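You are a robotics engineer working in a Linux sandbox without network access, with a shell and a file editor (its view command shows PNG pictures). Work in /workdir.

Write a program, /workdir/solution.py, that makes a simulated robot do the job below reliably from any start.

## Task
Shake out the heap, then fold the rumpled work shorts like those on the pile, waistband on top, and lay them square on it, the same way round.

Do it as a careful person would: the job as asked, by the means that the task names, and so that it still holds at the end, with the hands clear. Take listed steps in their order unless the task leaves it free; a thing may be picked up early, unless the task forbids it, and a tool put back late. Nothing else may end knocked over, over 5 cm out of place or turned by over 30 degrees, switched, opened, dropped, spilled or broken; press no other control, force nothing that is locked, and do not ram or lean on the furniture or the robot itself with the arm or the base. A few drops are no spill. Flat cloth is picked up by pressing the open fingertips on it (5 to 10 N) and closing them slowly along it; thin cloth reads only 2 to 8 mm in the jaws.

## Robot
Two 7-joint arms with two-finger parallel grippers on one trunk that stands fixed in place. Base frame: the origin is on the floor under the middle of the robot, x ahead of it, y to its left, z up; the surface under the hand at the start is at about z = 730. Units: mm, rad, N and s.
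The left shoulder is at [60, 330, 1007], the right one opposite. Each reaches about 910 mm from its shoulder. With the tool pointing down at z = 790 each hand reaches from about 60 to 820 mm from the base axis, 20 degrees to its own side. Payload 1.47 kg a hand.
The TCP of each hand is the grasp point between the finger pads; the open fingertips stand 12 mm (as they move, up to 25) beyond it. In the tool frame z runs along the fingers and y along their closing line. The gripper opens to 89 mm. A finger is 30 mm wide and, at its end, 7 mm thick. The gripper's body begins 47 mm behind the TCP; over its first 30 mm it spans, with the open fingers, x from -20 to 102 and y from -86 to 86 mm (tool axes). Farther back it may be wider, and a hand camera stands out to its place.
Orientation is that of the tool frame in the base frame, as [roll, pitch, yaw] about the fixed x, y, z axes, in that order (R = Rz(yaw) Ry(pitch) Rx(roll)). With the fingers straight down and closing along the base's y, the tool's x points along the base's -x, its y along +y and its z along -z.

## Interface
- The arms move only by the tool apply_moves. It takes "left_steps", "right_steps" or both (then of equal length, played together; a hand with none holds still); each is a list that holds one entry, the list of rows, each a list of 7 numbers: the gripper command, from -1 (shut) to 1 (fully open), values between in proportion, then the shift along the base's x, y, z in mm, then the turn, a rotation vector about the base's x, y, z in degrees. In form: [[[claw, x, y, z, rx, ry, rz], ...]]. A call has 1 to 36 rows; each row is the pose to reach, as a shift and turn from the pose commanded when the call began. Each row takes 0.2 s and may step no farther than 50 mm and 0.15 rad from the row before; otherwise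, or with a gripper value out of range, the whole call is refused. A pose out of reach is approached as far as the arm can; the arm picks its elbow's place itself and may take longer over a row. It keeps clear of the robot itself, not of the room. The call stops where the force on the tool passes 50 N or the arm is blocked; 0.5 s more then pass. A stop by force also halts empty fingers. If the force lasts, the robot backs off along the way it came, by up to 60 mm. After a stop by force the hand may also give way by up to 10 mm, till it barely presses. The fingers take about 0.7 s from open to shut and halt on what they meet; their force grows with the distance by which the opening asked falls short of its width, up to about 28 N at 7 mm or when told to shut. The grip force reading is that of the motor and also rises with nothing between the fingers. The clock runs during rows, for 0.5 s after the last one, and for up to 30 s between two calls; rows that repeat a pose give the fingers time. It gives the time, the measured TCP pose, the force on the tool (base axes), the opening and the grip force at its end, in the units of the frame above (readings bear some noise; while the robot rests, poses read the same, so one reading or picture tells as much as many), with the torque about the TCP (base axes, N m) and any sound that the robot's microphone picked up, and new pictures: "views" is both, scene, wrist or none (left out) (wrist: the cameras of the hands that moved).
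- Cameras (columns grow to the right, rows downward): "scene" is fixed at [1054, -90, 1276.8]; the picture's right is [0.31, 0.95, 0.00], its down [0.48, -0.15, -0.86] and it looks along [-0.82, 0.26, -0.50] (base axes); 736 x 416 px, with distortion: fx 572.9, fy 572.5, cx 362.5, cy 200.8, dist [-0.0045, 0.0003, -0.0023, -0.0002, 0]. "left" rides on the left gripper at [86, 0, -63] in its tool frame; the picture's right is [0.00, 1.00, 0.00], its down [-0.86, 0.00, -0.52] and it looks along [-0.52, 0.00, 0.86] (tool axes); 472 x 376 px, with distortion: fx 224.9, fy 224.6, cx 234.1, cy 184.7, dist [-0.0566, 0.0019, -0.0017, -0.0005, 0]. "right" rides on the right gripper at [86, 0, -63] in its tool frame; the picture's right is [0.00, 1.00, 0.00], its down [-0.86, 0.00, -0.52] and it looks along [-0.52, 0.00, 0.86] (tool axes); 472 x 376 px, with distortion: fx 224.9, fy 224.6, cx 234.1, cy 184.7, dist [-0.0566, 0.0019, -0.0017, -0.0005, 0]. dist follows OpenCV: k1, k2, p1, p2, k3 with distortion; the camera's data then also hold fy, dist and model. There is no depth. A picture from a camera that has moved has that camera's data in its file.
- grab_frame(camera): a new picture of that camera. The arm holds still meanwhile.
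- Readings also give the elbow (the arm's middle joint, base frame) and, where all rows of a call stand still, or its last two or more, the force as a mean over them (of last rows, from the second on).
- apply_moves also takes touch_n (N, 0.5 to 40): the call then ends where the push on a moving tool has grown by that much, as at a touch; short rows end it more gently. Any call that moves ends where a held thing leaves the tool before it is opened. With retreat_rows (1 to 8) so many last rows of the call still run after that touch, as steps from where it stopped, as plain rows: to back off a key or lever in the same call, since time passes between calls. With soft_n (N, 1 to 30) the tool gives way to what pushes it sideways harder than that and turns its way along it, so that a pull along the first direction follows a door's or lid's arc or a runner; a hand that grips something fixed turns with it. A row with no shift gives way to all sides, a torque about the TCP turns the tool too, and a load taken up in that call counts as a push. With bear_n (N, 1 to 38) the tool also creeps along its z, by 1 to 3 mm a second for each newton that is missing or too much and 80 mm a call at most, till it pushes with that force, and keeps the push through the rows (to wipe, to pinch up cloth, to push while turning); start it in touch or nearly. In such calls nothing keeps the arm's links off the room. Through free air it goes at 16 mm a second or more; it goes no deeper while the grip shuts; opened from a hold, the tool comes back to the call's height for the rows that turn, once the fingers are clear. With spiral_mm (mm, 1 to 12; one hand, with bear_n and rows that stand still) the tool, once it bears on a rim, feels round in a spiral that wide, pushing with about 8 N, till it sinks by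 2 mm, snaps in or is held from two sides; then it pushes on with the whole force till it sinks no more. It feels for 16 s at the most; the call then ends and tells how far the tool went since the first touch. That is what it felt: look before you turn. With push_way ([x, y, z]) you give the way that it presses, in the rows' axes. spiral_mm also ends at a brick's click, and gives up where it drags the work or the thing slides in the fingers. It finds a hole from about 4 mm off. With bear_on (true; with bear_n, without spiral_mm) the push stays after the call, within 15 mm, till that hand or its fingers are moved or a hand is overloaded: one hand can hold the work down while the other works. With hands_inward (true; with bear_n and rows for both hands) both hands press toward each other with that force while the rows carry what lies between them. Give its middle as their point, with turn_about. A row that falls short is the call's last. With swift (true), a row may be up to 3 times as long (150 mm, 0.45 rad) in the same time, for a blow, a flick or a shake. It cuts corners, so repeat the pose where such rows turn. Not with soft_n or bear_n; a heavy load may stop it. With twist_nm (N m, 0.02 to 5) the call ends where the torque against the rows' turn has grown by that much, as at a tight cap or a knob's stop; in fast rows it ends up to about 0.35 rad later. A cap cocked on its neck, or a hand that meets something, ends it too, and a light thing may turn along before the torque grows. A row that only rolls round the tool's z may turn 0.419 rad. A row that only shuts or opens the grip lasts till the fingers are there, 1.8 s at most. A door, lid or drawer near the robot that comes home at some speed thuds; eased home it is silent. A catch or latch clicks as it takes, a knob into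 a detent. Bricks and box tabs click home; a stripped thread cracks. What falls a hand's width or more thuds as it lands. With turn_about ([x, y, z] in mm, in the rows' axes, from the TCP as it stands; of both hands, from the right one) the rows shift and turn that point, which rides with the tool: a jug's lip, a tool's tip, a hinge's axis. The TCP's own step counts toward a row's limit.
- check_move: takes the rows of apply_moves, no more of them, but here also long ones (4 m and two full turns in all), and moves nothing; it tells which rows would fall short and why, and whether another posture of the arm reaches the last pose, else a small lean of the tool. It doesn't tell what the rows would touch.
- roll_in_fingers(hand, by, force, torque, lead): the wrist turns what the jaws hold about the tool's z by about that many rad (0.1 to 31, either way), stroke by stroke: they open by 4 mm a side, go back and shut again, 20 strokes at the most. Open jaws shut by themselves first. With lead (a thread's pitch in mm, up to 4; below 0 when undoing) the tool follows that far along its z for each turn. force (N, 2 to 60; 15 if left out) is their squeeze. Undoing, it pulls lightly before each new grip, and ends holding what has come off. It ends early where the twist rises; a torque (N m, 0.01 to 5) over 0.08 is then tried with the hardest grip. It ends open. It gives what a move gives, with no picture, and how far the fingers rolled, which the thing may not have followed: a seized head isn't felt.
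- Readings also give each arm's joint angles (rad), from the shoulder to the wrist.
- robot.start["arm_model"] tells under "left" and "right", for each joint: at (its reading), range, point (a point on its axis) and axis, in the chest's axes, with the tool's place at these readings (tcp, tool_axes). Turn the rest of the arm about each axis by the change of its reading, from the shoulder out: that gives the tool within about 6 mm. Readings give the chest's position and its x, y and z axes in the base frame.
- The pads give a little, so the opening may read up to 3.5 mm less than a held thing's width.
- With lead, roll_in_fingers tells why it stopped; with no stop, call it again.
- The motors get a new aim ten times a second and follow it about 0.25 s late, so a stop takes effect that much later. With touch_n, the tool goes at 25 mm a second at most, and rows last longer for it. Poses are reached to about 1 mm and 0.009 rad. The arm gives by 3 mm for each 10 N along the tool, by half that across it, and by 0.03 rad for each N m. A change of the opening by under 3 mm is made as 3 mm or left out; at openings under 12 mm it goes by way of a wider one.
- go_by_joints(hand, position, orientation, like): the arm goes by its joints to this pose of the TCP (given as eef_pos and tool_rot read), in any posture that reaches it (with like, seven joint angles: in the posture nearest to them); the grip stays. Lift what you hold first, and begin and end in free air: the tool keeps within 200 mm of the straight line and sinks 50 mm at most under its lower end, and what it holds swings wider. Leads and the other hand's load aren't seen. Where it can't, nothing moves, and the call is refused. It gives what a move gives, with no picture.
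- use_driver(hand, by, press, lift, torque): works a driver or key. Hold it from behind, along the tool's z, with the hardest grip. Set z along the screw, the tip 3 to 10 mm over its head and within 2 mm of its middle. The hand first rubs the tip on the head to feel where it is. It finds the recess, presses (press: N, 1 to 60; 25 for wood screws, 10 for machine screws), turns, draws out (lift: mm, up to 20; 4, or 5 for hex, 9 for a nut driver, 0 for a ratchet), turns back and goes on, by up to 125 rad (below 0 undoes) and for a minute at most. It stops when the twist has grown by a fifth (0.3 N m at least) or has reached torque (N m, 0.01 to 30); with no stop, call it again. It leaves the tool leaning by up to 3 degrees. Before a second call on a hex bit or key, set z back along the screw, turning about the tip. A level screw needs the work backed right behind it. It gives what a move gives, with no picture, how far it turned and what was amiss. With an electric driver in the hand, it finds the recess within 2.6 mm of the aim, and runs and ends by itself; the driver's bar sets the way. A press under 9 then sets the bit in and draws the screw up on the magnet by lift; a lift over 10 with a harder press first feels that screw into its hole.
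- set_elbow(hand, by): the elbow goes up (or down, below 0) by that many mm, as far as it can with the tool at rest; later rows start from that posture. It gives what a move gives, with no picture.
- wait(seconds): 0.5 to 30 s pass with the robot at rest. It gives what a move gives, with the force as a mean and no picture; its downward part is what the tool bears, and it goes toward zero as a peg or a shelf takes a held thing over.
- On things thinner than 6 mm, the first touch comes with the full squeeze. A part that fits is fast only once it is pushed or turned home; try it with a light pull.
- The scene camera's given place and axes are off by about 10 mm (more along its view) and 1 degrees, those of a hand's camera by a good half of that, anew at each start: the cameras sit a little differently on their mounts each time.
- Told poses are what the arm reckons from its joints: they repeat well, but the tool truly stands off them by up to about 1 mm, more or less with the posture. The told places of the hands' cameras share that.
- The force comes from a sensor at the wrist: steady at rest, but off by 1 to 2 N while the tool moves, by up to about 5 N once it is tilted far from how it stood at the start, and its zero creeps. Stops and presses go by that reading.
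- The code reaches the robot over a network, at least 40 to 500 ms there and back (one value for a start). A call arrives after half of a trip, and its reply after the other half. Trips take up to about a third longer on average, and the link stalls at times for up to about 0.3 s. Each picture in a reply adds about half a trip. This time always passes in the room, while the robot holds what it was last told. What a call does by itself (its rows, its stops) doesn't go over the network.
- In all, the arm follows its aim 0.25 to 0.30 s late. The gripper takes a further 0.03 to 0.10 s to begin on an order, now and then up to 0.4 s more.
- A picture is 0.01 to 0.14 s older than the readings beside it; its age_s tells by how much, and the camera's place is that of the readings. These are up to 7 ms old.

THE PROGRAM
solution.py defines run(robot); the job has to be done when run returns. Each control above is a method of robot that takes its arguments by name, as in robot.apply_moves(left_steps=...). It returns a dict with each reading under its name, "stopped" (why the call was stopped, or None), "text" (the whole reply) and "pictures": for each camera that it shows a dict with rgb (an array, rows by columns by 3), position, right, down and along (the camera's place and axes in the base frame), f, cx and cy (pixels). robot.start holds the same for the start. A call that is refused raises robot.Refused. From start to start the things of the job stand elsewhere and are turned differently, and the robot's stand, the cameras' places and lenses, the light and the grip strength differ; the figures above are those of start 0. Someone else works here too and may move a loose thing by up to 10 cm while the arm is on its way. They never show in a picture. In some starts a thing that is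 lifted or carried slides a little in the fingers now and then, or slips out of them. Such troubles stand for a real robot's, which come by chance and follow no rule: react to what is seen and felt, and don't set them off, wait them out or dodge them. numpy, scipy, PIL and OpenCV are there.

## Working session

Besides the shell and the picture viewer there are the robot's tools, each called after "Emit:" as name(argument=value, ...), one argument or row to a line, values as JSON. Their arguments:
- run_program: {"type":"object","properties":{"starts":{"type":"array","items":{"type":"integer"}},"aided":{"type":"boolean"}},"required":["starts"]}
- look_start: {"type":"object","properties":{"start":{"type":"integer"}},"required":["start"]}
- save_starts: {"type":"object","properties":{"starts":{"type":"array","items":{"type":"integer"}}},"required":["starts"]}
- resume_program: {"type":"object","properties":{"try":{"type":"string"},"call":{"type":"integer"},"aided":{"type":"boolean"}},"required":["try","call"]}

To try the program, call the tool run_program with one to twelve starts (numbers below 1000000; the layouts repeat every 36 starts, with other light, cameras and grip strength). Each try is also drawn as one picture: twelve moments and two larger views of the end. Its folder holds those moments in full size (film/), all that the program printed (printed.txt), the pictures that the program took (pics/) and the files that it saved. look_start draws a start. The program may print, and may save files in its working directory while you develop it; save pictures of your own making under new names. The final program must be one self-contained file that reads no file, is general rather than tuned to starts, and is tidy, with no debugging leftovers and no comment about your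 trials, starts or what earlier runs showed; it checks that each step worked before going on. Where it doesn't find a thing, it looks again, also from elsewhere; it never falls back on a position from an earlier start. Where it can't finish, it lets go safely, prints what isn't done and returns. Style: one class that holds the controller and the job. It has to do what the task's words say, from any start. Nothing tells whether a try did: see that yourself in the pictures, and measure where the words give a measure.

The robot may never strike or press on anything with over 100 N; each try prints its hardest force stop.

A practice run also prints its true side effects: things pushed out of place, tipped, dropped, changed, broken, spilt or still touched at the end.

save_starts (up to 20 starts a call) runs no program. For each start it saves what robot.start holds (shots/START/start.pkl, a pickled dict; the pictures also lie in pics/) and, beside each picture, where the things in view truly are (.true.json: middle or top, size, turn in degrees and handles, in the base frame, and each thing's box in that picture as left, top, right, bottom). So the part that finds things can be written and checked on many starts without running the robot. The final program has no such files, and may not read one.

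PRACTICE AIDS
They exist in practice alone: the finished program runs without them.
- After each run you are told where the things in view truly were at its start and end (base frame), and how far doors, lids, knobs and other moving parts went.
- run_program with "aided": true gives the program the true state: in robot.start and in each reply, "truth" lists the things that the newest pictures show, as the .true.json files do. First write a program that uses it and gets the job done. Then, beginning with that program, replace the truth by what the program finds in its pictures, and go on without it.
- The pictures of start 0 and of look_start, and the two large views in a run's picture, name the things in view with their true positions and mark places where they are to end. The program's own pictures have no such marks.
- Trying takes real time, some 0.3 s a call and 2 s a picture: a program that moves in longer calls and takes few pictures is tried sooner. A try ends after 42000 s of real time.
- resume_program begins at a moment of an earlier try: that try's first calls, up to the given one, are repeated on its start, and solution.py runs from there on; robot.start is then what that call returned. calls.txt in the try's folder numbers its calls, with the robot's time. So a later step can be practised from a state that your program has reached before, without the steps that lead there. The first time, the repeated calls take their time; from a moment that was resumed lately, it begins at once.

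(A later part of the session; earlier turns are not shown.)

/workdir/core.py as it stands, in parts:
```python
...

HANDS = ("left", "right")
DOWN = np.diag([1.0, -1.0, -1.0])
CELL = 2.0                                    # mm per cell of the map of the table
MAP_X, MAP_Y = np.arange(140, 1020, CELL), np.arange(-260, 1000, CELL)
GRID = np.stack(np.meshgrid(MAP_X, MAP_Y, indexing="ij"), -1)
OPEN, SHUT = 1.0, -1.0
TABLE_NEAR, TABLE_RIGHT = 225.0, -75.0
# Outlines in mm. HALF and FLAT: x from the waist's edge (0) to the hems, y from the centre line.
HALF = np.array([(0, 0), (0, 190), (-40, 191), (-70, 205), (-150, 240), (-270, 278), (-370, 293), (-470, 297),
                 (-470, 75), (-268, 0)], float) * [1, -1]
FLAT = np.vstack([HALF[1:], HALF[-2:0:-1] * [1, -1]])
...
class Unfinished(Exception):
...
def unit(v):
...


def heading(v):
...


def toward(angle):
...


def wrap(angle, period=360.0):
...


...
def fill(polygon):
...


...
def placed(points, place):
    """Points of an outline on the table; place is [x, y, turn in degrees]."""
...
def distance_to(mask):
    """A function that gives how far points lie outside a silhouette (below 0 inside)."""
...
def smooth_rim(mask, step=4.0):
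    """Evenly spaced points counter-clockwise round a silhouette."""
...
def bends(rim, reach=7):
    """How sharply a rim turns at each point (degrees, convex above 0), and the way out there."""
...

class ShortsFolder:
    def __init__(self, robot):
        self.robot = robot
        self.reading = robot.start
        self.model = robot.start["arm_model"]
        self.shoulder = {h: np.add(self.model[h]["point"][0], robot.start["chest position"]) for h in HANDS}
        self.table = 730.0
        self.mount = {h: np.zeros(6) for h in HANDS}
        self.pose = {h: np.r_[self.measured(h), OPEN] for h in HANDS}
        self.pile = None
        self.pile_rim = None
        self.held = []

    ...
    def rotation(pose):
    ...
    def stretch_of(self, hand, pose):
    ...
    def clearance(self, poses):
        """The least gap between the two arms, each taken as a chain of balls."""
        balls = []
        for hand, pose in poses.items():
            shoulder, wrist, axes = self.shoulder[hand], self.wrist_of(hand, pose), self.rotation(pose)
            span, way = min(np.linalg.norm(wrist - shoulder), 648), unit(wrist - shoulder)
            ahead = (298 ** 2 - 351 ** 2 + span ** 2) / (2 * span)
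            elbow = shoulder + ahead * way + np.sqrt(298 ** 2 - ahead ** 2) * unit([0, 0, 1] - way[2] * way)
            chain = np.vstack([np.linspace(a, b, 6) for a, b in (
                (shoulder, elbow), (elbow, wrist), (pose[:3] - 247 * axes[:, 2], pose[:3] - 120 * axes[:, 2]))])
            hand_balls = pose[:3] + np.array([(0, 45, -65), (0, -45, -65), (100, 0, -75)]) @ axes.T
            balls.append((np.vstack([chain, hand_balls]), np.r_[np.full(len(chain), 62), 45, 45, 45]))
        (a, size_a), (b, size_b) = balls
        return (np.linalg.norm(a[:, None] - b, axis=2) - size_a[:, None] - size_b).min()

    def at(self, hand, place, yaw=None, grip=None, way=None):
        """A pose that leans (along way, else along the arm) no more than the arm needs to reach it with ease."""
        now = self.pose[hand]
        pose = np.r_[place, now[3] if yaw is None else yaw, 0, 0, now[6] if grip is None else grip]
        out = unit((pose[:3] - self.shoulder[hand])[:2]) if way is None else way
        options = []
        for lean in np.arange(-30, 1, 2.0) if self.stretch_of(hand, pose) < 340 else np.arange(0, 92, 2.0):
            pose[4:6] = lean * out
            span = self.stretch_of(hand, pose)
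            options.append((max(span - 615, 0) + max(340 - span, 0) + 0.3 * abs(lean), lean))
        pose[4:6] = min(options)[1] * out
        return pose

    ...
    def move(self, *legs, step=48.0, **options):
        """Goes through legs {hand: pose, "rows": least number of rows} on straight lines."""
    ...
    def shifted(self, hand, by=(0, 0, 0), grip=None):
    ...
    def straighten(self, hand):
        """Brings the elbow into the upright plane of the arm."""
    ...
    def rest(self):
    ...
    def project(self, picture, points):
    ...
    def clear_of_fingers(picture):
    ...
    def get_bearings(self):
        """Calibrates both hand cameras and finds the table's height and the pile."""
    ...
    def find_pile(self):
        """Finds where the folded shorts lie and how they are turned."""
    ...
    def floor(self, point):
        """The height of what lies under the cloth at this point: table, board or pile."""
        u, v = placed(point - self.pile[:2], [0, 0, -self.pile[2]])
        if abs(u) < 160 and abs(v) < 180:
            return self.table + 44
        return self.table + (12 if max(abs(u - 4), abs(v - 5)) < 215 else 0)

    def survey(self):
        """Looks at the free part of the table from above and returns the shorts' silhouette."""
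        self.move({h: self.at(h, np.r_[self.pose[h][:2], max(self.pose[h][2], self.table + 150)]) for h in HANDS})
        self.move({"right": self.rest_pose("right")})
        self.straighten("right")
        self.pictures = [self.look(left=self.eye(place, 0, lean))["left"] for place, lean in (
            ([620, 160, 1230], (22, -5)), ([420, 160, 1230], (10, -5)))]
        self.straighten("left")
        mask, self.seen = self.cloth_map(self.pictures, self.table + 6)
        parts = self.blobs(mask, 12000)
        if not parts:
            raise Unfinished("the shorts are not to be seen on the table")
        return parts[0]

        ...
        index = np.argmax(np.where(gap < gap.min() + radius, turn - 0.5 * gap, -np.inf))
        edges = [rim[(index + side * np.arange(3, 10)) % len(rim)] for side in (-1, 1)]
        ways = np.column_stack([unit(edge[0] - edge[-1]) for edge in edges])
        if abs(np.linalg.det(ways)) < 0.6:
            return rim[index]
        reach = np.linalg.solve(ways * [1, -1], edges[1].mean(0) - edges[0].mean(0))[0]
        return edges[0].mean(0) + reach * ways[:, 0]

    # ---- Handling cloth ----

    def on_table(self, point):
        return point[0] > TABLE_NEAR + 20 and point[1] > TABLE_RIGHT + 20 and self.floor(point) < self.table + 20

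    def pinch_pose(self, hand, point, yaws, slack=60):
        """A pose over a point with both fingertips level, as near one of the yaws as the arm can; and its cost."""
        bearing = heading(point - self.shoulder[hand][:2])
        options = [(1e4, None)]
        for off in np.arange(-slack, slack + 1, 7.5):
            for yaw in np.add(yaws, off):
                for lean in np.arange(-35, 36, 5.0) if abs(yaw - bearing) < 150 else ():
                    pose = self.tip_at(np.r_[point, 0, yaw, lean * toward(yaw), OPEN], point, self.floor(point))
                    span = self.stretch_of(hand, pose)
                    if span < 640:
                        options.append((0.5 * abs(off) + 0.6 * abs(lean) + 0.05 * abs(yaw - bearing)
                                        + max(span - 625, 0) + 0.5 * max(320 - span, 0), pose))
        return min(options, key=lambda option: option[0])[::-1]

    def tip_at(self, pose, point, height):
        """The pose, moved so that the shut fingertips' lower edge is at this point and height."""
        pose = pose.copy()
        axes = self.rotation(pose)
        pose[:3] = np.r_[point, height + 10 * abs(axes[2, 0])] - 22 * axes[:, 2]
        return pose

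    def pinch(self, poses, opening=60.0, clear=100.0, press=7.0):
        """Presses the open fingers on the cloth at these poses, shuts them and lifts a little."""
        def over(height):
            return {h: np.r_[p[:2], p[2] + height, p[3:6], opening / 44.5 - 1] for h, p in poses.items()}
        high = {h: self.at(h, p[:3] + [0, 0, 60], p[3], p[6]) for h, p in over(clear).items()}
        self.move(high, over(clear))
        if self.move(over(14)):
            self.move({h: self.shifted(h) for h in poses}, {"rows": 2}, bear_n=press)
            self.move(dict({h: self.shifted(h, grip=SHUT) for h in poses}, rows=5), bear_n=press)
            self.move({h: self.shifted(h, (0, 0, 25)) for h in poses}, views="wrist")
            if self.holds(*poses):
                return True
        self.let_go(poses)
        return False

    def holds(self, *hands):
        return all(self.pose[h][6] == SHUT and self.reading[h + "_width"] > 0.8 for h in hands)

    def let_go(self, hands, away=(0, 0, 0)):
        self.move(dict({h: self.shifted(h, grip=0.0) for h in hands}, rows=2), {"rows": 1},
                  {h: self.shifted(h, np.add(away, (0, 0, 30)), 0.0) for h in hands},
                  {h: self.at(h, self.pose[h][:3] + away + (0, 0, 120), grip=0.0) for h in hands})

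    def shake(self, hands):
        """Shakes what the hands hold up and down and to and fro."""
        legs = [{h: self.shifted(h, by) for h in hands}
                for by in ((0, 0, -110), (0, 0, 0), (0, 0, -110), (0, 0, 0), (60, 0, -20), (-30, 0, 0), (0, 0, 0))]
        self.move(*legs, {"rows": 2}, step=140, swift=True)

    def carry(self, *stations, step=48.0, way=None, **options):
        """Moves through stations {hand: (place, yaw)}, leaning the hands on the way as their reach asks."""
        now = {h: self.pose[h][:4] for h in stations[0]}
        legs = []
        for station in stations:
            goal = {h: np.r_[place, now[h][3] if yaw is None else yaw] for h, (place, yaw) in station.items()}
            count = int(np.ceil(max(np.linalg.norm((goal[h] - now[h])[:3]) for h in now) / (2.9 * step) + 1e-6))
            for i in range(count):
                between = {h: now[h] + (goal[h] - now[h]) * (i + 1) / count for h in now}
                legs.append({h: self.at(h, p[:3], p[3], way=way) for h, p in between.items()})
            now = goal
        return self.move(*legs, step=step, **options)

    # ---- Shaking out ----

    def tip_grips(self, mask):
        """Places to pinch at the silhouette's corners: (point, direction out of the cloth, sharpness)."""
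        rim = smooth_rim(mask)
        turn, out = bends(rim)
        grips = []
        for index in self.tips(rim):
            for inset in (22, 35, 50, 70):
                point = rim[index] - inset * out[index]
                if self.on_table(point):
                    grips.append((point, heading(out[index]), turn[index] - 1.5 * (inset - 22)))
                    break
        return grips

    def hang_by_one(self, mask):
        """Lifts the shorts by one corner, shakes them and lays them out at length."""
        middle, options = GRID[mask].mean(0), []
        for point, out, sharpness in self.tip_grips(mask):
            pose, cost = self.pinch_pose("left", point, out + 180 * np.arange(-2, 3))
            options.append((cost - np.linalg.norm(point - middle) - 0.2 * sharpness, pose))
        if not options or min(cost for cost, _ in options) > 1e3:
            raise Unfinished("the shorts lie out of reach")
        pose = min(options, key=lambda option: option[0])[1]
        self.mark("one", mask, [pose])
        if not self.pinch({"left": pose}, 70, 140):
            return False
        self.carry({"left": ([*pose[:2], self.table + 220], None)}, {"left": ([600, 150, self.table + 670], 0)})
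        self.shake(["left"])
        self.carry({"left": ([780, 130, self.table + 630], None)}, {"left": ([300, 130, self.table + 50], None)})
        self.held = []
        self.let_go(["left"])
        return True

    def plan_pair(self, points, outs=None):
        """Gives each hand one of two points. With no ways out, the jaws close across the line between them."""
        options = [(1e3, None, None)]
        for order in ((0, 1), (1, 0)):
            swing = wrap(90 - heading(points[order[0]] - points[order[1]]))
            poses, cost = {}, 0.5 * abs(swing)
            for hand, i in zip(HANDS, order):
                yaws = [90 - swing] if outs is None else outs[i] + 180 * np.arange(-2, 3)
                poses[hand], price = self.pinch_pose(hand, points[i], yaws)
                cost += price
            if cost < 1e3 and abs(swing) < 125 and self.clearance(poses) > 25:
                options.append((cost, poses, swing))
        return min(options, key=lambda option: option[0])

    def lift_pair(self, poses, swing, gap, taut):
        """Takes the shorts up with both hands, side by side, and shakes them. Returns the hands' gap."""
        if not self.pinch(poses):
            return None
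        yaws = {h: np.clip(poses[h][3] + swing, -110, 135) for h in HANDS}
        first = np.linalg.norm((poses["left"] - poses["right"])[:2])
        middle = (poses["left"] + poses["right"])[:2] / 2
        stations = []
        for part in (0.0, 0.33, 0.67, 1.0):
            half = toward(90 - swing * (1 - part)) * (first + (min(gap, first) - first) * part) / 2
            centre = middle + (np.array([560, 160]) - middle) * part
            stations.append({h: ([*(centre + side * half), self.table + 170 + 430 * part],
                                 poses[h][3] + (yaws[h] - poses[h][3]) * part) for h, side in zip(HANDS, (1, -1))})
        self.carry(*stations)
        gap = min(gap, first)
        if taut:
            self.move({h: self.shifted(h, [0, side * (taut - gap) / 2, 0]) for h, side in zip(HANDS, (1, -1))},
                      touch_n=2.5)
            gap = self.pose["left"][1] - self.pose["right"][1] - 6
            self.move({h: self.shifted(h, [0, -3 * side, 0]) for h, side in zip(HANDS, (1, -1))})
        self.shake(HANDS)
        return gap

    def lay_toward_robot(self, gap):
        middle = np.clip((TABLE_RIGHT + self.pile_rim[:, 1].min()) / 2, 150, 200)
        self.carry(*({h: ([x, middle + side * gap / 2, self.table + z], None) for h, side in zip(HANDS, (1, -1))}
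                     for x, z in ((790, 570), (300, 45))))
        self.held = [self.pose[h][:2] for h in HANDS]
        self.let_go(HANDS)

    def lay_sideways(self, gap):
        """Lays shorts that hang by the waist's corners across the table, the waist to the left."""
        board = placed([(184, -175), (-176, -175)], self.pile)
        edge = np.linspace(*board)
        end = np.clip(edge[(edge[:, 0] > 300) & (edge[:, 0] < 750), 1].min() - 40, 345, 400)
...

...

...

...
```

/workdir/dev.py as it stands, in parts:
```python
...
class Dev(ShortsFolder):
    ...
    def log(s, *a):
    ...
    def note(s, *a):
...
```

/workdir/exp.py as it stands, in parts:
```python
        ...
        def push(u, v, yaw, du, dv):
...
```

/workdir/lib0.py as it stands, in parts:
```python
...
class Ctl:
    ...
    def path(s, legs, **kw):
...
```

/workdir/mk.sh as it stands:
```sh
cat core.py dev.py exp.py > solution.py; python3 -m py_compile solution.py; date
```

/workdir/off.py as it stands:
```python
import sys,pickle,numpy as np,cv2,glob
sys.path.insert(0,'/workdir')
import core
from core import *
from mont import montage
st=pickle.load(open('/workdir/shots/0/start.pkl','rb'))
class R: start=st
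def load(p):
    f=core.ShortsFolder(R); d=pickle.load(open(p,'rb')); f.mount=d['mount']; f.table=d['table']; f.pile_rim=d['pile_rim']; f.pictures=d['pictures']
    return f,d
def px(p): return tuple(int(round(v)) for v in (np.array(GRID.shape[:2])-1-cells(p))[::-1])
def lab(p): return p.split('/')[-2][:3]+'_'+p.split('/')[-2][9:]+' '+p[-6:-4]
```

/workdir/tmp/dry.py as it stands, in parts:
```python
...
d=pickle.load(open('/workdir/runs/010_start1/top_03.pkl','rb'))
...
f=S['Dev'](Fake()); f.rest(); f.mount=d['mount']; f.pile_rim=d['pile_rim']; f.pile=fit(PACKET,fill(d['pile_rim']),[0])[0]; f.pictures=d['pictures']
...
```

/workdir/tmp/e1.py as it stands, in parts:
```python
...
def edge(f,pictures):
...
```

```bash
cd /workdir && cp core.py tmp/core012.py && python3 - <<'E'
s=open('core.py').read()
head,tail=s.split("    # ---- Handling cloth ----")
head=head.replace('''TABLE_NEAR, TABLE_RIGHT = 225.0, -75.0
''','''TABLE_NEAR = 225.0
BOARD_HALF, BOARD_TOP, PILE_TOP = 180.0, 12.0, 44.0
FOLD = 270.0                                  # mm from the waist's edge to the cross fold
''')
head=head.replace('''        self.table = 730.0
''','''        self.table = 730.0
        self.edge = None
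''')
head=head.replace("np.r_[np.full(len(chain), 62), 45, 45, 45]","np.r_[np.full(len(chain), 50), 38, 38, 38]")
head=head.replace('''            return self.table + 44
        return self.table + (12 if max(abs(u - 4), abs(v - 5)) < 215 else 0)
''','''            return self.table + PILE_TOP
        return self.table + (BOARD_TOP if max(abs(u - 4), abs(v - 5)) < BOARD_HALF + 35 else 0)

    def free_width(self):
        """How far to the left the table is free of the board."""
        return placed(np.array([(1, -1), (-1, -1)]) * BOARD_HALF + (4, 5), self.pile)[:, 1].min()

    def find_edge(self):
        """The y of the table's right edge, as the sharpest line along x that all pictures agree on."""
        xs, ys = np.arange(260, 800, 6.0), np.arange(-180, 20, 1.0)
        points, scores = np.stack(np.broadcast_arrays(xs[:, None], ys, self.table), -1), []
        for pic in self.pictures:
            u, v = self.project(pic, points)
            colour = np.log(cv2.remap(pic["rgb"].astype(np.float32), u, v, cv2.INTER_LINEAR) + 8)
            shown = cv2.remap(self.clear_of_fingers(pic), u, v, cv2.INTER_NEAREST).all(1)
            change = np.linalg.norm(ndimage.gaussian_filter1d(colour, 1.5, axis=1, order=1), axis=2)
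            scores.append(np.median(change[shown], 0))
        return ys[np.argmax(np.min(scores, 0))]
''')
head=head.replace('''([620, 160, 1230], (22, -5)), ([420, 160, 1230], (10, -5)))]
        self.straighten("left")
''','''([620, 180, 1230], (22, -5)), ([420, 180, 1230], (10, -5)))]
        self.straighten("left")
        if self.edge is None:
            self.edge = self.find_edge()
''')
tail='''    # ---- Handling cloth ----

    def on_table(self, point):
        return point[0] > TABLE_NEAR + 20 and point[1] > self.edge + 20 and self.floor(point) < self.table + 20

    def tipped(self, tip, yaw, lean=(0, 0), grip=SHUT):
        """The pose that has the middle of the fingertips at this place."""
        pose = np.r_[tip, yaw, lean, grip]
        pose[:3] -= (12 if grip == OPEN else 22) * self.rotation(pose)[:, 2]
        return pose

    def stance(self, hand, point, yaw, slack=60, height=None, grip=SHUT, turns=range(-3, 4)):
        """A pose with both fingertips level on a point, as near the yaw or its opposite as the arm can; its cost."""
        bearing = heading(point - self.shoulder[hand][:2])
        height = self.floor(point) if height is None else height
        options = [(1e4, None)]
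        for off in np.arange(-slack, slack + 1, 7.5):
            for turn in yaw + off + 180 * np.array(turns):
                for lean in np.arange(-20, 36, 5.0) if abs(turn - bearing) < 150 else ():
                    pose = self.tipped([*point, height + 12 * abs(toward(lean)[1])], turn, lean * toward(turn), grip)
                    span = self.stretch_of(hand, pose)
                    if span < 640:
                        options.append((0.5 * abs(off) + 0.6 * abs(lean) + 0.05 * abs(turn - bearing)
                                        + max(span - 625, 0) + 0.5 * max(CRAMPED[hand] - span, 0), pose))
        return min(options, key=lambda option: option[0])[::-1]

    def closing_way(self, pose, out):
        """The level direction of the closing line, on the side of out; zero where it runs across that."""
        way = self.rotation(pose)[:2, 1]
        share = 0 if out is None else way @ out
        return np.r_[way * np.sign(share) * (abs(share) > 0.5), 0]

    def pinch(self, poses, outs=None, opening=60.0, clear=100.0, press=7.0):
        """Presses the open fingers on the cloth, shuts them and lifts a little.

        With ways out of the cloth, the inner finger stays at the pose and the outer one comes to it."""
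        slide = {h: self.closing_way(p, outs and outs[h]) * opening / 2 for h, p in poses.items()}

        def over(height):
            return {h: np.r_[p[:3] + slide[h] + (0, 0, height), p[3:6], opening / 44.5 - 1] for h, p in poses.items()}
        high = {h: self.at(h, p[:3] + [0, 0, 60], p[3], p[6]) for h, p in over(clear).items()}
        self.move(high, over(clear))
        if self.move(over(14)):
            self.move({h: self.shifted(h) for h in poses}, {"rows": 2}, bear_n=press)
            self.move(dict({h: self.shifted(h, -slide[h], SHUT) for h in poses}, rows=5), bear_n=press)
            self.move({h: self.shifted(h, (0, 0, 25)) for h in poses}, views="wrist")
            if self.holds(*poses):
                return True
        self.let_go(poses)
        return False

    def holds(self, *hands):
        return all(self.pose[h][6] == SHUT and self.reading[h + "_width"] > 0.8 for h in hands)

    def let_go(self, hands, away=(0, 0, 0)):
        self.move(dict({h: self.shifted(h, grip=0.0) for h in hands}, rows=2), {"rows": 1},
                  {h: self.shifted(h, np.add(away, (0, 0, 30)), 0.0) for h in hands},
                  {h: self.at(h, self.pose[h][:3] + away + (0, 0, 120), grip=0.0) for h in hands})

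    def smooth_out(self, outs, opening=45.0, press=3.0):
        """Lets go at the table and strokes the pinched edges flat, each hand along its way out of the cloth."""
        slide = {h: self.closing_way(self.pose[h], out) * opening / 2 for h, out in outs.items()}
        options = {"bear_n": press} if press else {}
        if press:
            self.move({h: self.shifted(h) for h in outs}, {"rows": 1}, **options)
        self.move(dict({h: self.shifted(h, slide[h], opening / 44.5 - 1) for h in outs}, rows=4), {"rows": 1}, **options)
        self.move({h: self.shifted(h, (0, 0, 4 if press else 0)) for h in outs}, {"rows": 1},
                  dict({h: self.shifted(h, np.r_[60 * outs[h], 4 if press else 0]) for h in outs}, rows=4),
                  {h: self.shifted(h, np.r_[70 * outs[h], 50]) for h in outs}, views="wrist")

    def shake(self, hands, size=110):
        """Shakes what the hands hold up and down and to and fro."""
        legs = [{h: self.shifted(h, size * np.array(by)) for h in hands}
                for by in ((0, 0, -1), (0, 0, 0), (0, 0, -1), (0, 0, 0), (0.55, 0, -0.2), (-0.3, 0, 0), (0, 0, 0))]
        self.move(*legs, {"rows": 2}, step=140, swift=True)

    def carry(self, *stations, step=48.0, way=None, **options):
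        """Moves through stations {hand: (place, yaw)}, leaning the hands on the way as their reach asks."""
        now = {h: self.pose[h][:4] for h in stations[0]}
        legs = []
        for station in stations:
            goal = {h: np.r_[place, now[h][3] if yaw is None else yaw] for h, (place, yaw) in station.items()}
            count = int(np.ceil(max(np.linalg.norm((goal[h] - now[h])[:3]) for h in now) / (2.9 * step) + 1e-6))
            for i in range(count):
                between = {h: now[h] + (goal[h] - now[h]) * (i + 1) / count for h in now}
                legs.append({h: self.at(h, p[:3], p[3], way=way) for h, p in between.items()})
            now = goal
        return self.move(*legs, step=step, **options)

    # ---- The board under the pile ----

    def push_board(self, way, length, turn, mask):
        """Slides the board along one of its axes with the open left fingers, turning it on the way."""
        start = np.r_[placed([4, 5], self.pile), self.pile[2] + way]
        aside = np.clip(-135 ** 2 * np.radians(turn) / length, -120, 120)

        def station(part, gap=0.0):
            angle = turn * part
            middle = start[:2] + length * part * np.sinc(angle / 360) * toward(start[2] + angle / 2)
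            return placed([-BOARD_HALF - 14 - gap, aside], [*middle, start[2] + angle]), start[2] + angle

        stations = [station(0, 24)] + [station(part) for part in np.linspace(0, 1, int(length / 60) + 2)]
        stations.append(station(1, 12))
        point, angle = stations[0]
        if mask is not None and distance_to(mask)(placed([(0, -50), (0, 50)], [*point, angle])).min() < 28:
            return False
        plans = [[self.stance("left", point, angle, 0, self.table + 4, OPEN, [k]) for point, angle in stations]
                 for k in range(-3, 3)]
        poses, costs = zip(*min(plans, key=lambda plan: sum(cost for _, cost in plan)))
        if sum(costs) >= 1e4:
            return False
        above = [pose + [0, 0, height, 0, 0, 0, 0] for pose, height in ((poses[0], 130), (poses[0], 48), (poses[-1], 130))]
        self.move({"left": self.at("left", above[0][:3] + [0, 0, 60], above[0][3], OPEN)},
                  {"left": above[0]}, {"left": above[1]})
        landed = self.move({"left": poses[0]}, touch_n=5)
        if landed:
            self.move(*({"left": pose} for pose in poses[1:]), step=20)
        self.move({"left": self.shifted("left", (0, 0, 130))})
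        self.find_pile()
        return True

    def move_board(self, goal, tolerance, mask=None):
        """Slides the board till the pile lies at goal [x, y, turn]."""
        for _ in range(8):
            turn = goal[2] - self.pile[2]
            u, v = placed(goal[:2] - self.pile[:2], [0, 0, -self.pile[2] - turn / 2])
            if max(abs(u), abs(v)) < tolerance and abs(turn) < tolerance / 3:
                return True
            if abs(u) > tolerance and v > -tolerance:
                way, length, share = (0 if u > 0 else 180), abs(u), abs(u) / (abs(u) + abs(v))
            else:
                way, length, share = (90 if v > 0 else -90), abs(v), abs(v) / (abs(u) * (abs(u) > tolerance) + abs(v))
            length = max(length, abs(turn * share) / 0.37)
            if not self.push_board(way, length, turn * share, mask):
                return False
        return False

    def make_room(self, mask):
        """Slides the board to the left if the spread shorts would reach it. Returns True if that took a push."""
        before = self.pile
        if self.free_width() < self.edge + 560:
            self.move_board(np.r_[self.pile[0], self.edge + 775, np.clip(self.pile[2], -4, 4)], 25, mask)
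        return self.pile is not before

    # ---- Shaking out ----

    def tip_grips(self, mask):
        """Places to pinch at the silhouette's corners: (point, direction out of the cloth, sharpness)."""
        rim = smooth_rim(mask)
        turn, out = bends(rim)
        grips = []
        for index in self.tips(rim):
            for inset in (22, 35, 50, 70):
                point = rim[index] - inset * out[index]
                if self.on_table(point):
                    grips.append((point, heading(out[index]), turn[index] - 1.5 * (inset - 22)))
                    break
        return grips

    def hang_by_one(self, mask):
        """Lifts the shorts by one corner, shakes them and draws them out over the table."""
        middle, options = GRID[mask].mean(0), []
        for point, out, sharpness in self.tip_grips(mask):
            pose, cost = self.stance("left", point, out)
            options.append((cost - np.linalg.norm(point - middle) - 0.2 * sharpness, pose))
        if not options or min(cost for cost, _ in options) > 1e3:
            raise Unfinished("the shorts lie out of reach")
        pose = min(options, key=lambda option: option[0])[1]
        self.mark("one", mask, [pose])
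        if not self.pinch({"left": pose}, opening=70, clear=140):
            return
        side = np.clip(self.free_width() - 110, 130, 420)
        self.carry({"left": ([*pose[:2], self.table + 220], None)}, {"left": ([600, 200, self.table + 670], 0)})
        self.shake(["left"])
        self.carry({"left": ([800, side, self.table + 600], None)}, {"left": ([760, side - 30, self.table + 430], None)},
                   {"left": ([310, 40, self.table + 50], None)})
        self.held = []
        self.let_go(["left"])

    def plan_pair(self, points, yaws):
        """Gives each hand one of two points; returns their order, the poses and the swing that brings them abreast."""
        options = [(1e3, None, None, None)]
        for order in ((0, 1), (1, 0)):
            swing = wrap(90 - heading(points[order[0]] - points[order[1]]))
            poses, cost = {}, 0.5 * abs(swing)
            for hand, i in zip(HANDS, order):
                poses[hand], price = self.stance(hand, points[i], wrap(yaws[i], 180))
                cost += price
            if cost < 1e3 and abs(swing) < 125 and self.clearance(poses) > 15:
                options.append((cost, order, poses, swing))
        return min(options, key=lambda option: option[0])[1:]

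    def lift_pair(self, poses, swing, widest, yaws=None):
        """Brings two pinched places up abreast, draws the cloth between them taut and shakes it. Returns the gap."""
        swung = {h: np.clip(poses[h][3] + swing, -110, 135) for h in HANDS}
        yaws = swung if yaws is None else {h: np.clip(swung[h] + wrap(yaws[h] - swung[h], 180), -135, 135) for h in HANDS}
        first = np.linalg.norm((poses["left"] - poses["right"])[:2])
        gap, middle = min(first - 10, widest), (poses["left"] + poses["right"])[:2] / 2
        stations = []
        for part in (0.0, 0.33, 0.67, 1.0):
            half = toward(90 - swing * (1 - part)) * (first - 10 + (gap - first + 10) * part) / 2
            centre = middle + (np.array([560, 180]) - middle) * part
            stations.append({h: ([*(centre + side * half), self.table + 170 + 430 * part],
                                 poses[h][3] + (yaws[h] - poses[h][3]) * part) for h, side in SIDES})
        self.carry(*stations)
        if gap < widest - 5 and self.holds(*HANDS):
            self.move({h: self.shifted(h, [0, side * (widest - gap) / 2, 0]) for h, side in SIDES}, touch_n=2.5)
            self.move({h: self.shifted(h, [0, -3 * side, 0]) for h, side in SIDES})
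        self.shake(HANDS)
        return self.pose["left"][1] - self.pose["right"][1]

    def abreast(self, x, y, height, gap):
        return {h: ([x, y + side * gap / 2, self.table + height], None) for h, side in SIDES}

    def lay_toward_robot(self, gap):
        """Draws what hangs from both hands over the table, so that its lower end lies far from the robot."""
        room = min(self.free_width(), self.edge + 600) - self.edge
        y, end = self.edge + room / 2 + 10, min(gap, room - 70)
        self.carry(*(self.abreast(x, y, height, wide) for x, height, wide in (
            (800, 560, gap), (815, 410, gap), (660, 390, gap), (300, 45, end))))
        self.held = [self.pose[h][:2] for h in HANDS]
        self.let_go(HANDS)

    def lay_flat(self, gap, outs):
        """Lays shorts that hang by the waist's corners, hems near and the right seam just over the table's edge."""
        y = self.edge + 235
        self.carry(self.abreast(235, y, 560, gap), views="scene")
        self.carry(self.abreast(240, y, 425, gap), self.abreast(410, y, 395, gap), views="scene")
        self.carry(self.abreast(715, y, 70, gap))
        self.move({h: self.stance(h, np.array([730, y + side * gap / 2]), self.pose[h][3], 0, self.table + 6, turns=[0])[0]
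                   for h, side in SIDES}, step=25)
        self.held = []
        self.smooth_out(outs)

    def hold_by_waist(self, band):
        """Takes the shorts by the corners of their waistband and lays them flat. Returns None if out of reach."""
        points, outs = [], []
        for end, side in ((band, 1), (band[::-1], -1)):
            along = unit(end[20] - end[3])
            normal = side * np.array([along[1], -along[0]])
            outs.append(unit(normal - along) if self.variant["waist"] == "D" else normal)
            points.append(end[0] + (26 * along - 26 * normal if self.variant["waist"] == "D" else 17 * along - 40 * normal))
        if not all(self.on_table(point) for point in points):
            return None
        order, poses, swing = self.plan_pair(points, [heading(out) + 90 for out in outs])
        if poses is None:
            return None
        self.mark("waist", None, poses.values(), [band])
        if not self.pinch(poses, {h: outs[i] for h, i in zip(HANDS, order)}, 45 if self.variant["waist"] == "D" else 32):
            return False
        slant = 45 if self.variant["waist"] == "D" else 0
        gap = self.lift_pair(poses, swing, 375, {h: side * slant - 90 for h, side in SIDES})
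        if not self.holds(*HANDS):
            self.lay_toward_robot(gap)
            return False
        self.lay_flat(gap, {h: toward(side * slant) for h, side in SIDES})
        return True

    def hold_by_tips(self, mask):
        """Takes the shorts by two corners far apart, spreads and shakes them. Returns False if none will do."""
        grips = self.tip_grips(mask)
        pairs = []
        for i, a in enumerate(grips):
            for b in grips[:i]:
                length = way_through(mask, a[0], b[0])
                if length > 400 and np.linalg.norm(a[0] - b[0]) > 200:
                    pairs.append((length + 0.5 * (min(a[2], 100) + min(b[2], 100)), a, b))
        for _, a, b in sorted(pairs, key=lambda pair: -pair[0])[:3]:
            _, poses, swing = self.plan_pair([a[0], b[0]], [a[1], b[1]])
            if poses:
                self.mark("pair", mask, poses.values())
                if self.pinch(poses):
                    self.lay_toward_robot(self.lift_pair(poses, swing, 570))
                return True
        return False

    # ---- Folding ----

    @staticmethod
    def sides_at(mask, place, s):
        """How far the silhouette reaches to the right and to the left of the centre line, s from the waist."""
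        across = np.arange(-380, 380, 1.0)
        inside = across[distance_to(mask)(placed(np.c_[np.full(len(across), -s), across], place)) < 0]
        return (inside.min(), inside.max()) if len(inside) else (0.0, 0.0)

    def fold_in_half(self, mask, place):
        """Lays the left leg on the right one."""
        poses, start, end, outs = {}, {}, {}, {}
        for hand, s in zip(HANDS, (75, 385)):
            rim = [np.array([-at, self.sides_at(mask, place, at)[1]]) for at in (s - 20, s, s + 20)]
            along = unit(rim[0] - rim[2])
            out = np.array([-along[1], along[0]])
            point = rim[1] - (28 if hand == "left" else 10) * out
            start[hand], end[hand] = placed(point, place), placed(point * [1, -1], place)
            outs[hand] = placed(out, [0, 0, place[2]])
            poses[hand] = self.stance(hand, start[hand], heading(outs[hand]) - (90 if hand == "left" else 0), 30)[0]
            if poses[hand] is None:
                return False
        self.mark("half fold", mask, [*poses.values(), *end.values()], [placed(FLAT, place)])
        if not self.pinch(poses, outs, 36):
            return False
        legs, left = [], toward(place[2] + 90)
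        for part, rise in ((0.06, 0.25), (0.25, 0.6), (0.5, 0.78), (0.75, 0.6), (0.94, 0.25), (1, 0)):
            tips = {h: np.r_[start[h] + (end[h] - start[h]) * part,
                             self.table + 12 + rise * np.linalg.norm(end[h] - start[h]) / 2] for h in HANDS}
            yaw = poses["left"][3] + part * 2 * wrap(place[2] - poses["left"][3], 180)
            lean = self.at("left", tips["left"] + (0, 0, 22), yaw)[4:6]
            legs.append({"left": self.tipped(tips["left"], yaw, lean),
                         "right": self.tipped(tips["right"] + (0, 0, 8 * part), poses["right"][3],
                                              poses["right"][4:6] + part * (65 * left - poses["right"][4:6]))})
        self.move(*legs[:3], step=40, views="scene")
        self.move(*legs[3:], step=30, views="both")
        self.smooth_out({h: -left for h in HANDS}, 36, 0)
        return True

    def take_at_fold(self, mask, place):
        """Grips both layers at either end of the cross fold. Returns the gap between the fingertips, or None."""
        left = toward(place[2] + 90)
        fold = placed([-FOLD, self.sides_at(mask, place, FOLD - 25)[1]], place)
        seam = fold - left * (fold[1] - self.edge + 7) / left[1]

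        def beside(back, height, grip):
            pose = self.tipped([*(seam - back * left), self.table + height], place[2], 85 * left)
            return {"right": np.r_[pose[:6], grip]}
        self.move(beside(70, 170, OPEN))
        self.move(beside(70, -8, OPEN))
        self.move(beside(0, -8, OPEN), step=25, views="wrist")
        self.move(dict(beside(0, 4, SHUT), rows=5), {"rows": 2}, views="wrist")
        across = self.variant["fold"] == "across"
        inset = 28 if across else 9
        pose = self.stance("left", fold - inset * left, place[2] + (0 if across else 90), 0, turns=[0])[0]
        self.mark("z", mask, [pose, seam], [placed(HALF, place)])
        if not self.pinch({"left": pose}, {"left": left}, 40, press=10) or not self.holds(*HANDS):
            return None
        return np.linalg.norm(fold - seam) - inset, inset

    def drape_on_pile(self, gap, inset):
        """Lets both ends hang from the cross fold and draws them onto the pile, the legs underneath."""
        turn = heading(self.pose["right"][4:6]) - 90
        yaw = self.pose["left"][3] - turn
        here = self.pose["left"][:2]

        def hold(point, angle, height, lean=0.0, roll=0.0):
            left = toward(angle + 90)
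            return {"left": self.tipped([*(point + roll * 14 * toward(angle)), height - 4 * roll], yaw + angle, lean * toward(angle)),
                    "right": self.tipped([*(point - (gap - 3) * left), height], angle + 90 * roll, (85 - 8 * roll) * left)}

        def over(u, height, roll):
            return hold(placed([u, 151 - inset], self.pile), self.pile[2], self.table + PILE_TOP + height, 25, roll)
        self.move(hold(here, turn, self.table + 40), hold(here, turn, self.table + 390, 10), step=35, views="both")
        self.shake(HANDS, 80)
        self.move(over(170, 320, 0), {"rows": 3}, views="both")
        self.move(over(190, 245, 0), over(90, 225, 0.1), over(30, 165, 0.25), step=25, views="both")
        self.move(over(-30, 135, 0.4), over(-100, 60, 0.8), over(-125, 19, 1), step=20, views="both")
        held = self.holds(*HANDS)
        self.move({"left": self.shifted("left", grip=-0.35), "right": self.shifted("right", grip=-0.55), "rows": 3}, {"rows": 2})
        back = {h: -self.rotation(self.pose[h])[:, 2] for h in HANDS}
        self.move({h: self.shifted(h, 70 * back[h]) for h in HANDS}, step=20, views="both")
        self.move({h: self.shifted(h, 60 * back[h] + (0, 0, 130)) for h in HANDS})
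        return held

    def mark(self, *args):
        pass
'''
head=head.replace('''HANDS = ("left", "right")
''','''HANDS = ("left", "right")
SIDES = (("left", 1), ("right", -1))
CRAMPED = {"left": 240.0, "right": 340.0}     # least mm from shoulder to wrist; nearer, the elbow swings out
''')
head=head.replace("if self.stretch_of(hand, pose) < 340 else","if self.stretch_of(hand, pose) < CRAMPED[hand] else").replace("max(340 - span, 0)","max(CRAMPED[hand] - span, 0)")
head=head.replace('''class ShortsFolder:''','''def way_through(mask, a, b):
    """The length of the shortest way between two points that stays in a silhouette, with one bend at the most."""
    distance = distance_to(mask)
    via = np.vstack([a, smooth_rim(mask, 10)])
    parts = np.linspace(0, 1, 30)[:, None, None]
    ways = np.concatenate([end + (via - end) * parts for end in (a, b)])
    outside = distance(ways.reshape(-1, 2)).reshape(-1, len(via)).max(0)
    lengths = np.linalg.norm(via - a, axis=1) + np.linalg.norm(via - b, axis=1)
    return lengths[np.argmin(lengths + 10 * np.maximum(outside, 8))]


class ShortsFolder:''')
open('core.py','w').write(head+tail)
E
cat tmp/dry.py
```

```text
# dry run with a fake robot: checks for crashes and row limits
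import sys,os; sys.path.insert(0,'/workdir')
from off import *
import runpy
from scipy.spatial.transform import Rotation as Rot
S=runpy.run_path('/workdir/solution.py')
os.makedirs('/workdir/tmp/dry_start0',exist_ok=True); os.chdir('/workdir/tmp/dry_start0'); open('log.txt','w')
d=pickle.load(open('/workdir/runs/010_start1/top_03.pkl','rb'))
class Fake:
    start=st
    class Refused(Exception): pass
    def __init__(s): s.r=dict(st); s.r['pictures']={h:d['pictures'][0] for h in HANDS}
    def apply_moves(s,**kw):
        s.r=dict(s.r)
        for h in HANDS:
            if h+'_steps' not in kw: continue
            rows=np.array(kw[h+'_steps'][0]); assert len(rows)<=36
            k=3 if kw.get('swift') else 1
            P=np.vstack([[0,0,0],rows[:,1:4]]); Q=Rot.from_rotvec(np.vstack([[0,0,0],rows[:,4:]]),degrees=True)
            assert np.linalg.norm(np.diff(P,axis=0),axis=1).max()<=50*k; assert (Q[1:]*Q[:-1].inv()).magnitude().max()<=0.15*k
            s.r[h+'_eef_pos']=(np.array(s.r[h+'_eef_pos'])+P[-1]).tolist()
            s.r[h+'_tool_rot']=(Q[-1]*Rot.from_euler('xyz',s.r[h+'_tool_rot'])).as_euler('xyz').tolist(); s.r[h+'_width']=5
            s.r[h+'_joint angles']=[0,0,0,0,0,0,np.radians(f.pose[h][3]-heading(f.pose[h][:3]-f.shoulder[h]))*(1 if h=='left' else -1)]
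            s.r['t']+=0.2*len(rows); s.r['text']=''
        return s.r
f=S['Dev'](Fake()); f.rest(); f.mount=d['mount']; f.pile_rim=d['pile_rim']; f.pile=fit(PACKET,fill(d['pile_rim']),[0])[0]; f.pictures=d['pictures']
play=f.play
def p2(rows,**o):
    n=len(next(iter(rows.values())))
    c=min(f.clearance({h:rows[h][i] if h in rows else f.pose[h] for h in HANDS}) for i in range(n))
    sp=max(f.stretch_of(h,p) for h in rows for p in rows[h])
    print(n,{h:rows[h][-1].round().astype(int).tolist() for h in rows},'clear',round(c),'span',round(sp)); return play(rows,**o)
f.play=p2
if __name__=='__main__':
    print(f.spread(d['mask'])); f.survey(); f.pictures=d['pictures']
    print(S['half_fold'](f,fill(placed(FLAT,np.array([525,400,90]))))); f.survey()
    print(S['drape'](f,fill(placed(HALF*[1,-1],np.array([525,400,90]))),0)); S['final'](f)
```

```bash
cd /workdir && cat > exp.py <<'E'

class Air(Dev):
    def pinch(s, poses, outs=None, opening=60., clear=100., press=7.):
        s.move({h: p+[0, 0, 100, 0, 0, 0, 0] for h, p in poses.items()}); s.move(poses, views='scene'); return True
    def holds(s, *h): return True
    def smooth_out(s, outs, opening=45., press=0): super().smooth_out(outs, opening, 0)
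    def mark(s, tag, mask, poses=(), polys=()): s.log('==', tag, [np.round(p).astype(int).tolist() for p in poses])

def run(robot):
    s = Air(robot)
    n = int(os.getcwd().split('start')[-1])
    s.variant = dict(waist='D' if n % 2 else 'A', fold='across' if n % 2 else 'along')
    s.get_bearings(); m = s.survey(); home = s.pile.copy(); s.note('edge', s.edge, home.round())
    if n in (4, 7):
        s.pile = np.array([600., 720, 0]); s.table += 140
        place = np.array([745., 156, 0]); flat = fill(placed(FLAT, place))
        s.hold_by_waist(np.linspace([745, -20], [745, 360], 95))
        s.rest(); s.fold_in_half(flat, place); s.rest()
        s.table -= 140
        p = s.pinch; s.pinch = lambda poses, *a, **k: p({h: q+[0, 0, 140, 0, 0, 0, 0] for h, q in poses.items()})
        gap, inset = s.take_at_fold(fill(placed(HALF, place)), place)
        s.move({'right': s.shifted('right', (0, 0, 140))})
        s.pile = np.array([420., 430, -15]); mv = s.move
        def skip(*legs, **k):
            s.move = mv; return mv(*legs[1:], **k)
        s.move = skip
        s.drape_on_pile(gap, inset)
        s.rest()
    else:
        s.make_room(m); s.note('room', s.pile.round(), s.robot.pile['centre'])
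        s.note(s.move_board(np.array([420., 570, -15]), 20, m), s.pile.round(), s.robot.pile['centre'])
        s.note(s.move_board(home, 12, m), s.pile.round(), s.robot.pile['centre'])
        s.rest()
E
sh mk.sh && cat > tmp/dry2.py <<'E'
import sys; sys.path.insert(0,'/workdir'); sys.path.insert(0,'/workdir/tmp')
from dry import *
f.edge=-77; f.variant=dict(waist=sys.argv[1],fold=sys.argv[2]); f.pile=np.array([600.,720,0]); f.mark=lambda *a: print('MARK',a[0])
place = np.array([745., 156, 0]); flat = fill(placed(FLAT, place))
print(f.hold_by_waist(np.linspace([745, -20], [745, 360], 95)))
f.rest(); print(f.fold_in_half(flat, place)); f.rest()
g=f.take_at_fold(fill(placed(HALF, place)), place); print(g)
f.pile = np.array([420., 430, -15]); f.drape_on_pile(*g); f.rest()
if len(sys.argv)>3:
    f.pile=np.array([600.,720,0]); print(f.hold_by_tips(d['mask'])); f.rest(); f.hang_by_one(d['mask'])
E
python3 tmp/dry2.py D along 1 | cut -c1-150
```

```text
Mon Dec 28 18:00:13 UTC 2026
MARK waist
10 {'left': [735, 350, 852, -45, 0, 0, 0], 'right': [732, -13, 854, 45, 7, 7, 0]} clear 156 span 633
2 {'left': [735, 350, 766, -45, 0, 0, 0], 'right': [732, -13, 768, 45, 7, 7, 0]} clear 156 span 629
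3 {'left': [735, 350, 766, -45, 0, 0, 0], 'right': [732, -13, 768, 45, 7, 7, 0]} clear 156 span 628
5 {'left': [719, 334, 766, -45, 0, 0, -1], 'right': [716, 3, 768, 45, 7, 7, -1]} clear 125 span 627
1 {'left': [719, 334, 791, -45, 0, 0, -1], 'right': [716, 3, 793, 45, 7, 7, -1]} clear 125 span 621
15 {'left': [560, 340, 1330, -45, 24, 1, -1], 'right': [560, 20, 1330, 45, 33, 23, -1]} clear 115 span 616
1 {'left': [560, 368, 1330, -45, 24, 1, -1], 'right': [560, -8, 1330, 45, 33, 23, -1]} clear 200 span 615
1 {'left': [560, 364, 1330, -45, 24, 1, -1], 'right': [560, -4, 1330, 45, 33, 23, -1]} clear 194 span 615
9 {'left': [560, 364, 1330, -45, 24, 1, -1], 'right': [560, -4, 1330, 45, 33, 23, -1]} clear 194 span 632
9 {'left': [235, 342, 1290, -45, 0, 0, -1], 'right': [235, -26, 1290, 45, 0, 0, -1]} clear 152 span 615
7 {'left': [410, 342, 1125, -45, 0, 0, -1], 'right': [410, -26, 1125, 45, 0, 0, -1]} clear 152 span 558
12 {'left': [715, 342, 800, -45, 0, 0, -1], 'right': [715, -26, 800, 45, 7, 3, -1]} clear 152 span 613
2 {'left': [730, 342, 758, -45, 0, 0, -1], 'right': [727, -29, 760, 45, 7, 7, -1]} clear 161 span 617
2 {'left': [730, 342, 758, -45, 0, 0, -1], 'right': [727, -29, 760, 45, 7, 7, -1]} clear 166 span 617
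5 {'left': [746, 358, 758, -45, 0, 0, 0], 'right': [743, -45, 760, 45, 7, 7, 0]} clear 174 span 626
7 {'left': [795, 408, 808, -45, 0, 0, 0], 'right': [793, -95, 810, 45, 7, 7, 0]} clear 197 span 665
True
10 {'left': [480, 480, 1100, 0, 0, 0, 1], 'right': [480, -260, 1050, 0, 0, 0, 1]} clear 330 span 638
MARK half fold
18 {'left': [666, 355, 852, -24, 0, 0, 0], 'right': [359, 427, 855, 87, 2, 35, 0]} clear 18 span 619
2 {'left': [666, 355, 766, -24, 0, 0, 0], 'right': [359, 427, 769, 87, 2, 35, 0]} clear 56 span 623
3 {'left': [666, 355, 766, -24, 0, 0, 0], 'right': [359, 427, 769, 87, 2, 35, 0]} clear 72 span 623
5 {'left': [659, 338, 766, -24, 0, 0, -1], 'right': [359, 427, 769, 87, 2, 35, -1]} clear 70 span 623
1 {'left': [659, 338, 791, -24, 0, 0, -1], 'right': [359, 427, 794, 87, 2, 35, -1]} clear 61 span 621
10 {'left': [659, 156, 906, 0, 0, 0, -1], 'right': [359, 139, 982, 87, 1, 50, -1]} clear 32 span 602
14 {'left': [658, -26, 764, 24, 2, -1, -1], 'right': [360, -148, 759, 87, 0, 65, -1]} clear 56 span 612
5 {'left': [665, -42, 764, 24, 2, -1, 0], 'right': [360, -148, 759, 87, 0, 65, 0]} clear 219 span 626
8 {'left': [665, -112, 814, 24, 2, -1, 0], 'right': [360, -218, 809, 87, 0, 65, 0]} clear 219 span 667
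True
20 {'left': [480, 480, 1100, 0, 0, 0, 1], 'right': [480, -260, 1050, 0, 0, 0, 1]} clear 221 span 644
11 {'right': [475, -176, 902, 0, 0, 85, 1]} clear 560 span 441
4 {'right': [475, -176, 724, 0, 0, 85, 1]} clear 560 span 529
3 {'right': [475, -106, 724, 0, 0, 85, 1]} clear 560 span 527
7 {'right': [475, -106, 736, 0, 0, 85, -1]} clear 560 span 524
MARK z
14 {'left': [475, 147, 852, 90, 0, 0, 0]} clear 267 span 485
2 {'left': [475, 147, 766, 90, 0, 0, 0]} clear 241 span 381
3 {'left': [475, 147, 766, 90, 0, 0, 0]} clear 241 span 378
5 {'left': [475, 147, 766, 90, 0, 0, -1]} clear 241 span 378
1 {'left': [475, 147, 791, 90, 0, 0, -1]} clear 249 span 379
(np.float64(231.0), 9)
12 {'left': [471, 147, 1142, 90, 10, 0, -1], 'right': [475, -103, 1122, 0, 0, 85, -1]} clear 235 span 507
9 {'left': [471, 147, 1142, 90, 10, 0, -1], 'right': [475, -103, 1122, 0, 0, 85, -1]} clear 236 span 514
12 {'left': [612, 526, 1114, 75, 24, -6, -1], 'right': [556, 282, 1096, -15, 22, 82, -1]} clear 236 span 566
13 {'left': [480, 561, 958, 75, 24, -6, -1], 'right': [421, 318, 942, 8, 21, 80, -1]} clear 233 span 578
13 {'left': [341, 598, 809, 75, 24, -6, -1], 'right': [271, 359, 798, 75, 20, 74, -1]} clear 133 span 516
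5 {'left': [341, 598, 809, 75, 24, -6, 0], 'right': [271, 359, 798, 75, 20, 74, -1]} clear 133 span 516
4 {'left': [312, 606, 872, 75, 24, -6, 0], 'right': [254, 293, 814, 75, 20, 74, -1]} clear 126 span 499
4 {'left': [287, 613, 1057, 75, 24, -6, 0], 'right': [239, 236, 957, 75, 20, 74, -1]} clear 101 span 419
19 {'left': [480, 480, 1100, 0, 0, 0, 1], 'right': [480, -260, 1050, 0, 0, 0, 1]} clear 126 span 503
MARK pair
19 {'left': [303, 362, 855, -43, -15, 14, 0], 'right': [508, -38, 852, 122, 0, 0, 0]} clear 169 span 486
2 {'left': [303, 362, 769, -43, -15, 14, 0], 'right': [508, -38, 766, 122, 0, 0, 0]} clear 169 span 462
3 {'left': [303, 362, 769, -43, -15, 14, 0], 'right': [508, -38, 766, 122, 0, 0, 0]} clear 169 span 459
5 {'left': [303, 362, 769, -43, -15, 14, -1], 'right': [508, -38, 766, 122, 0, 0, -1]} clear 169 span 459
1 {'left': [303, 362, 794, -43, -15, 14, -1], 'right': [508, -38, 791, 122, 0, 0, -1]} clear 169 span 460
18 {'left': [560, 400, 1330, -71, 26, 4, -1], 'right': [560, -40, 1330, 95, 29, 17, -1]} clear 169 span 615
2 {'left': [560, 465, 1330, -71, 26, 4, -1], 'right': [560, -105, 1330, 95, 29, 17, -1]} clear 259 span 616
1 {'left': [560, 462, 1330, -71, 26, 4, -1], 'right': [560, -102, 1330, 95, 29, 17, -1]} clear 317 span 615
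9 {'left': [560, 462, 1330, -71, 26, 4, -1], 'right': [560, -102, 1330, 95, 29, 17, -1]} clear 317 span 632
28 {'left': [300, 498, 775, -71, -5, -3, -1], 'right': [300, -32, 775, 95, -5, -6, -1]} clear 260 span 615
6 {'left': [300, 498, 895, -71, 0, 0, 0], 'right': [300, -32, 895, 95, -1, -2, 0]} clear 260 span 346
True
13 {'left': [480, 480, 1100, 0, 0, 0, 1], 'right': [480, -260, 1050, 0, 0, 0, 1]} clear 279 span 503
MARK one
9 {'left': [303, 362, 895, -43, -15, 14, 1]} clear 444 span 461
3 {'left': [303, 362, 769, -43, -15, 14, 1]} clear 445 span 252
3 {'left': [303, 362, 769, -43, -15, 14, 1]} clear 456 span 234
5 {'left': [303, 362, 769, -43, -15, 14, -1]} clear 456 span 234
1 {'left': [303, 362, 794, -43, -15, 14, -1]} clear 452 span 237
22 {'left': [600, 200, 1400, 0, 43, -10, -1]} clear 370 span 614
9 {'left': [600, 200, 1400, 0, 43, -10, -1]} clear 347 span 630
31 {'left': [310, 40, 780, 0, 0, 0, -1]} clear 230 span 611
6 {'left': [310, 40, 900, 0, 0, 0, 0]} clear 219 span 337
```

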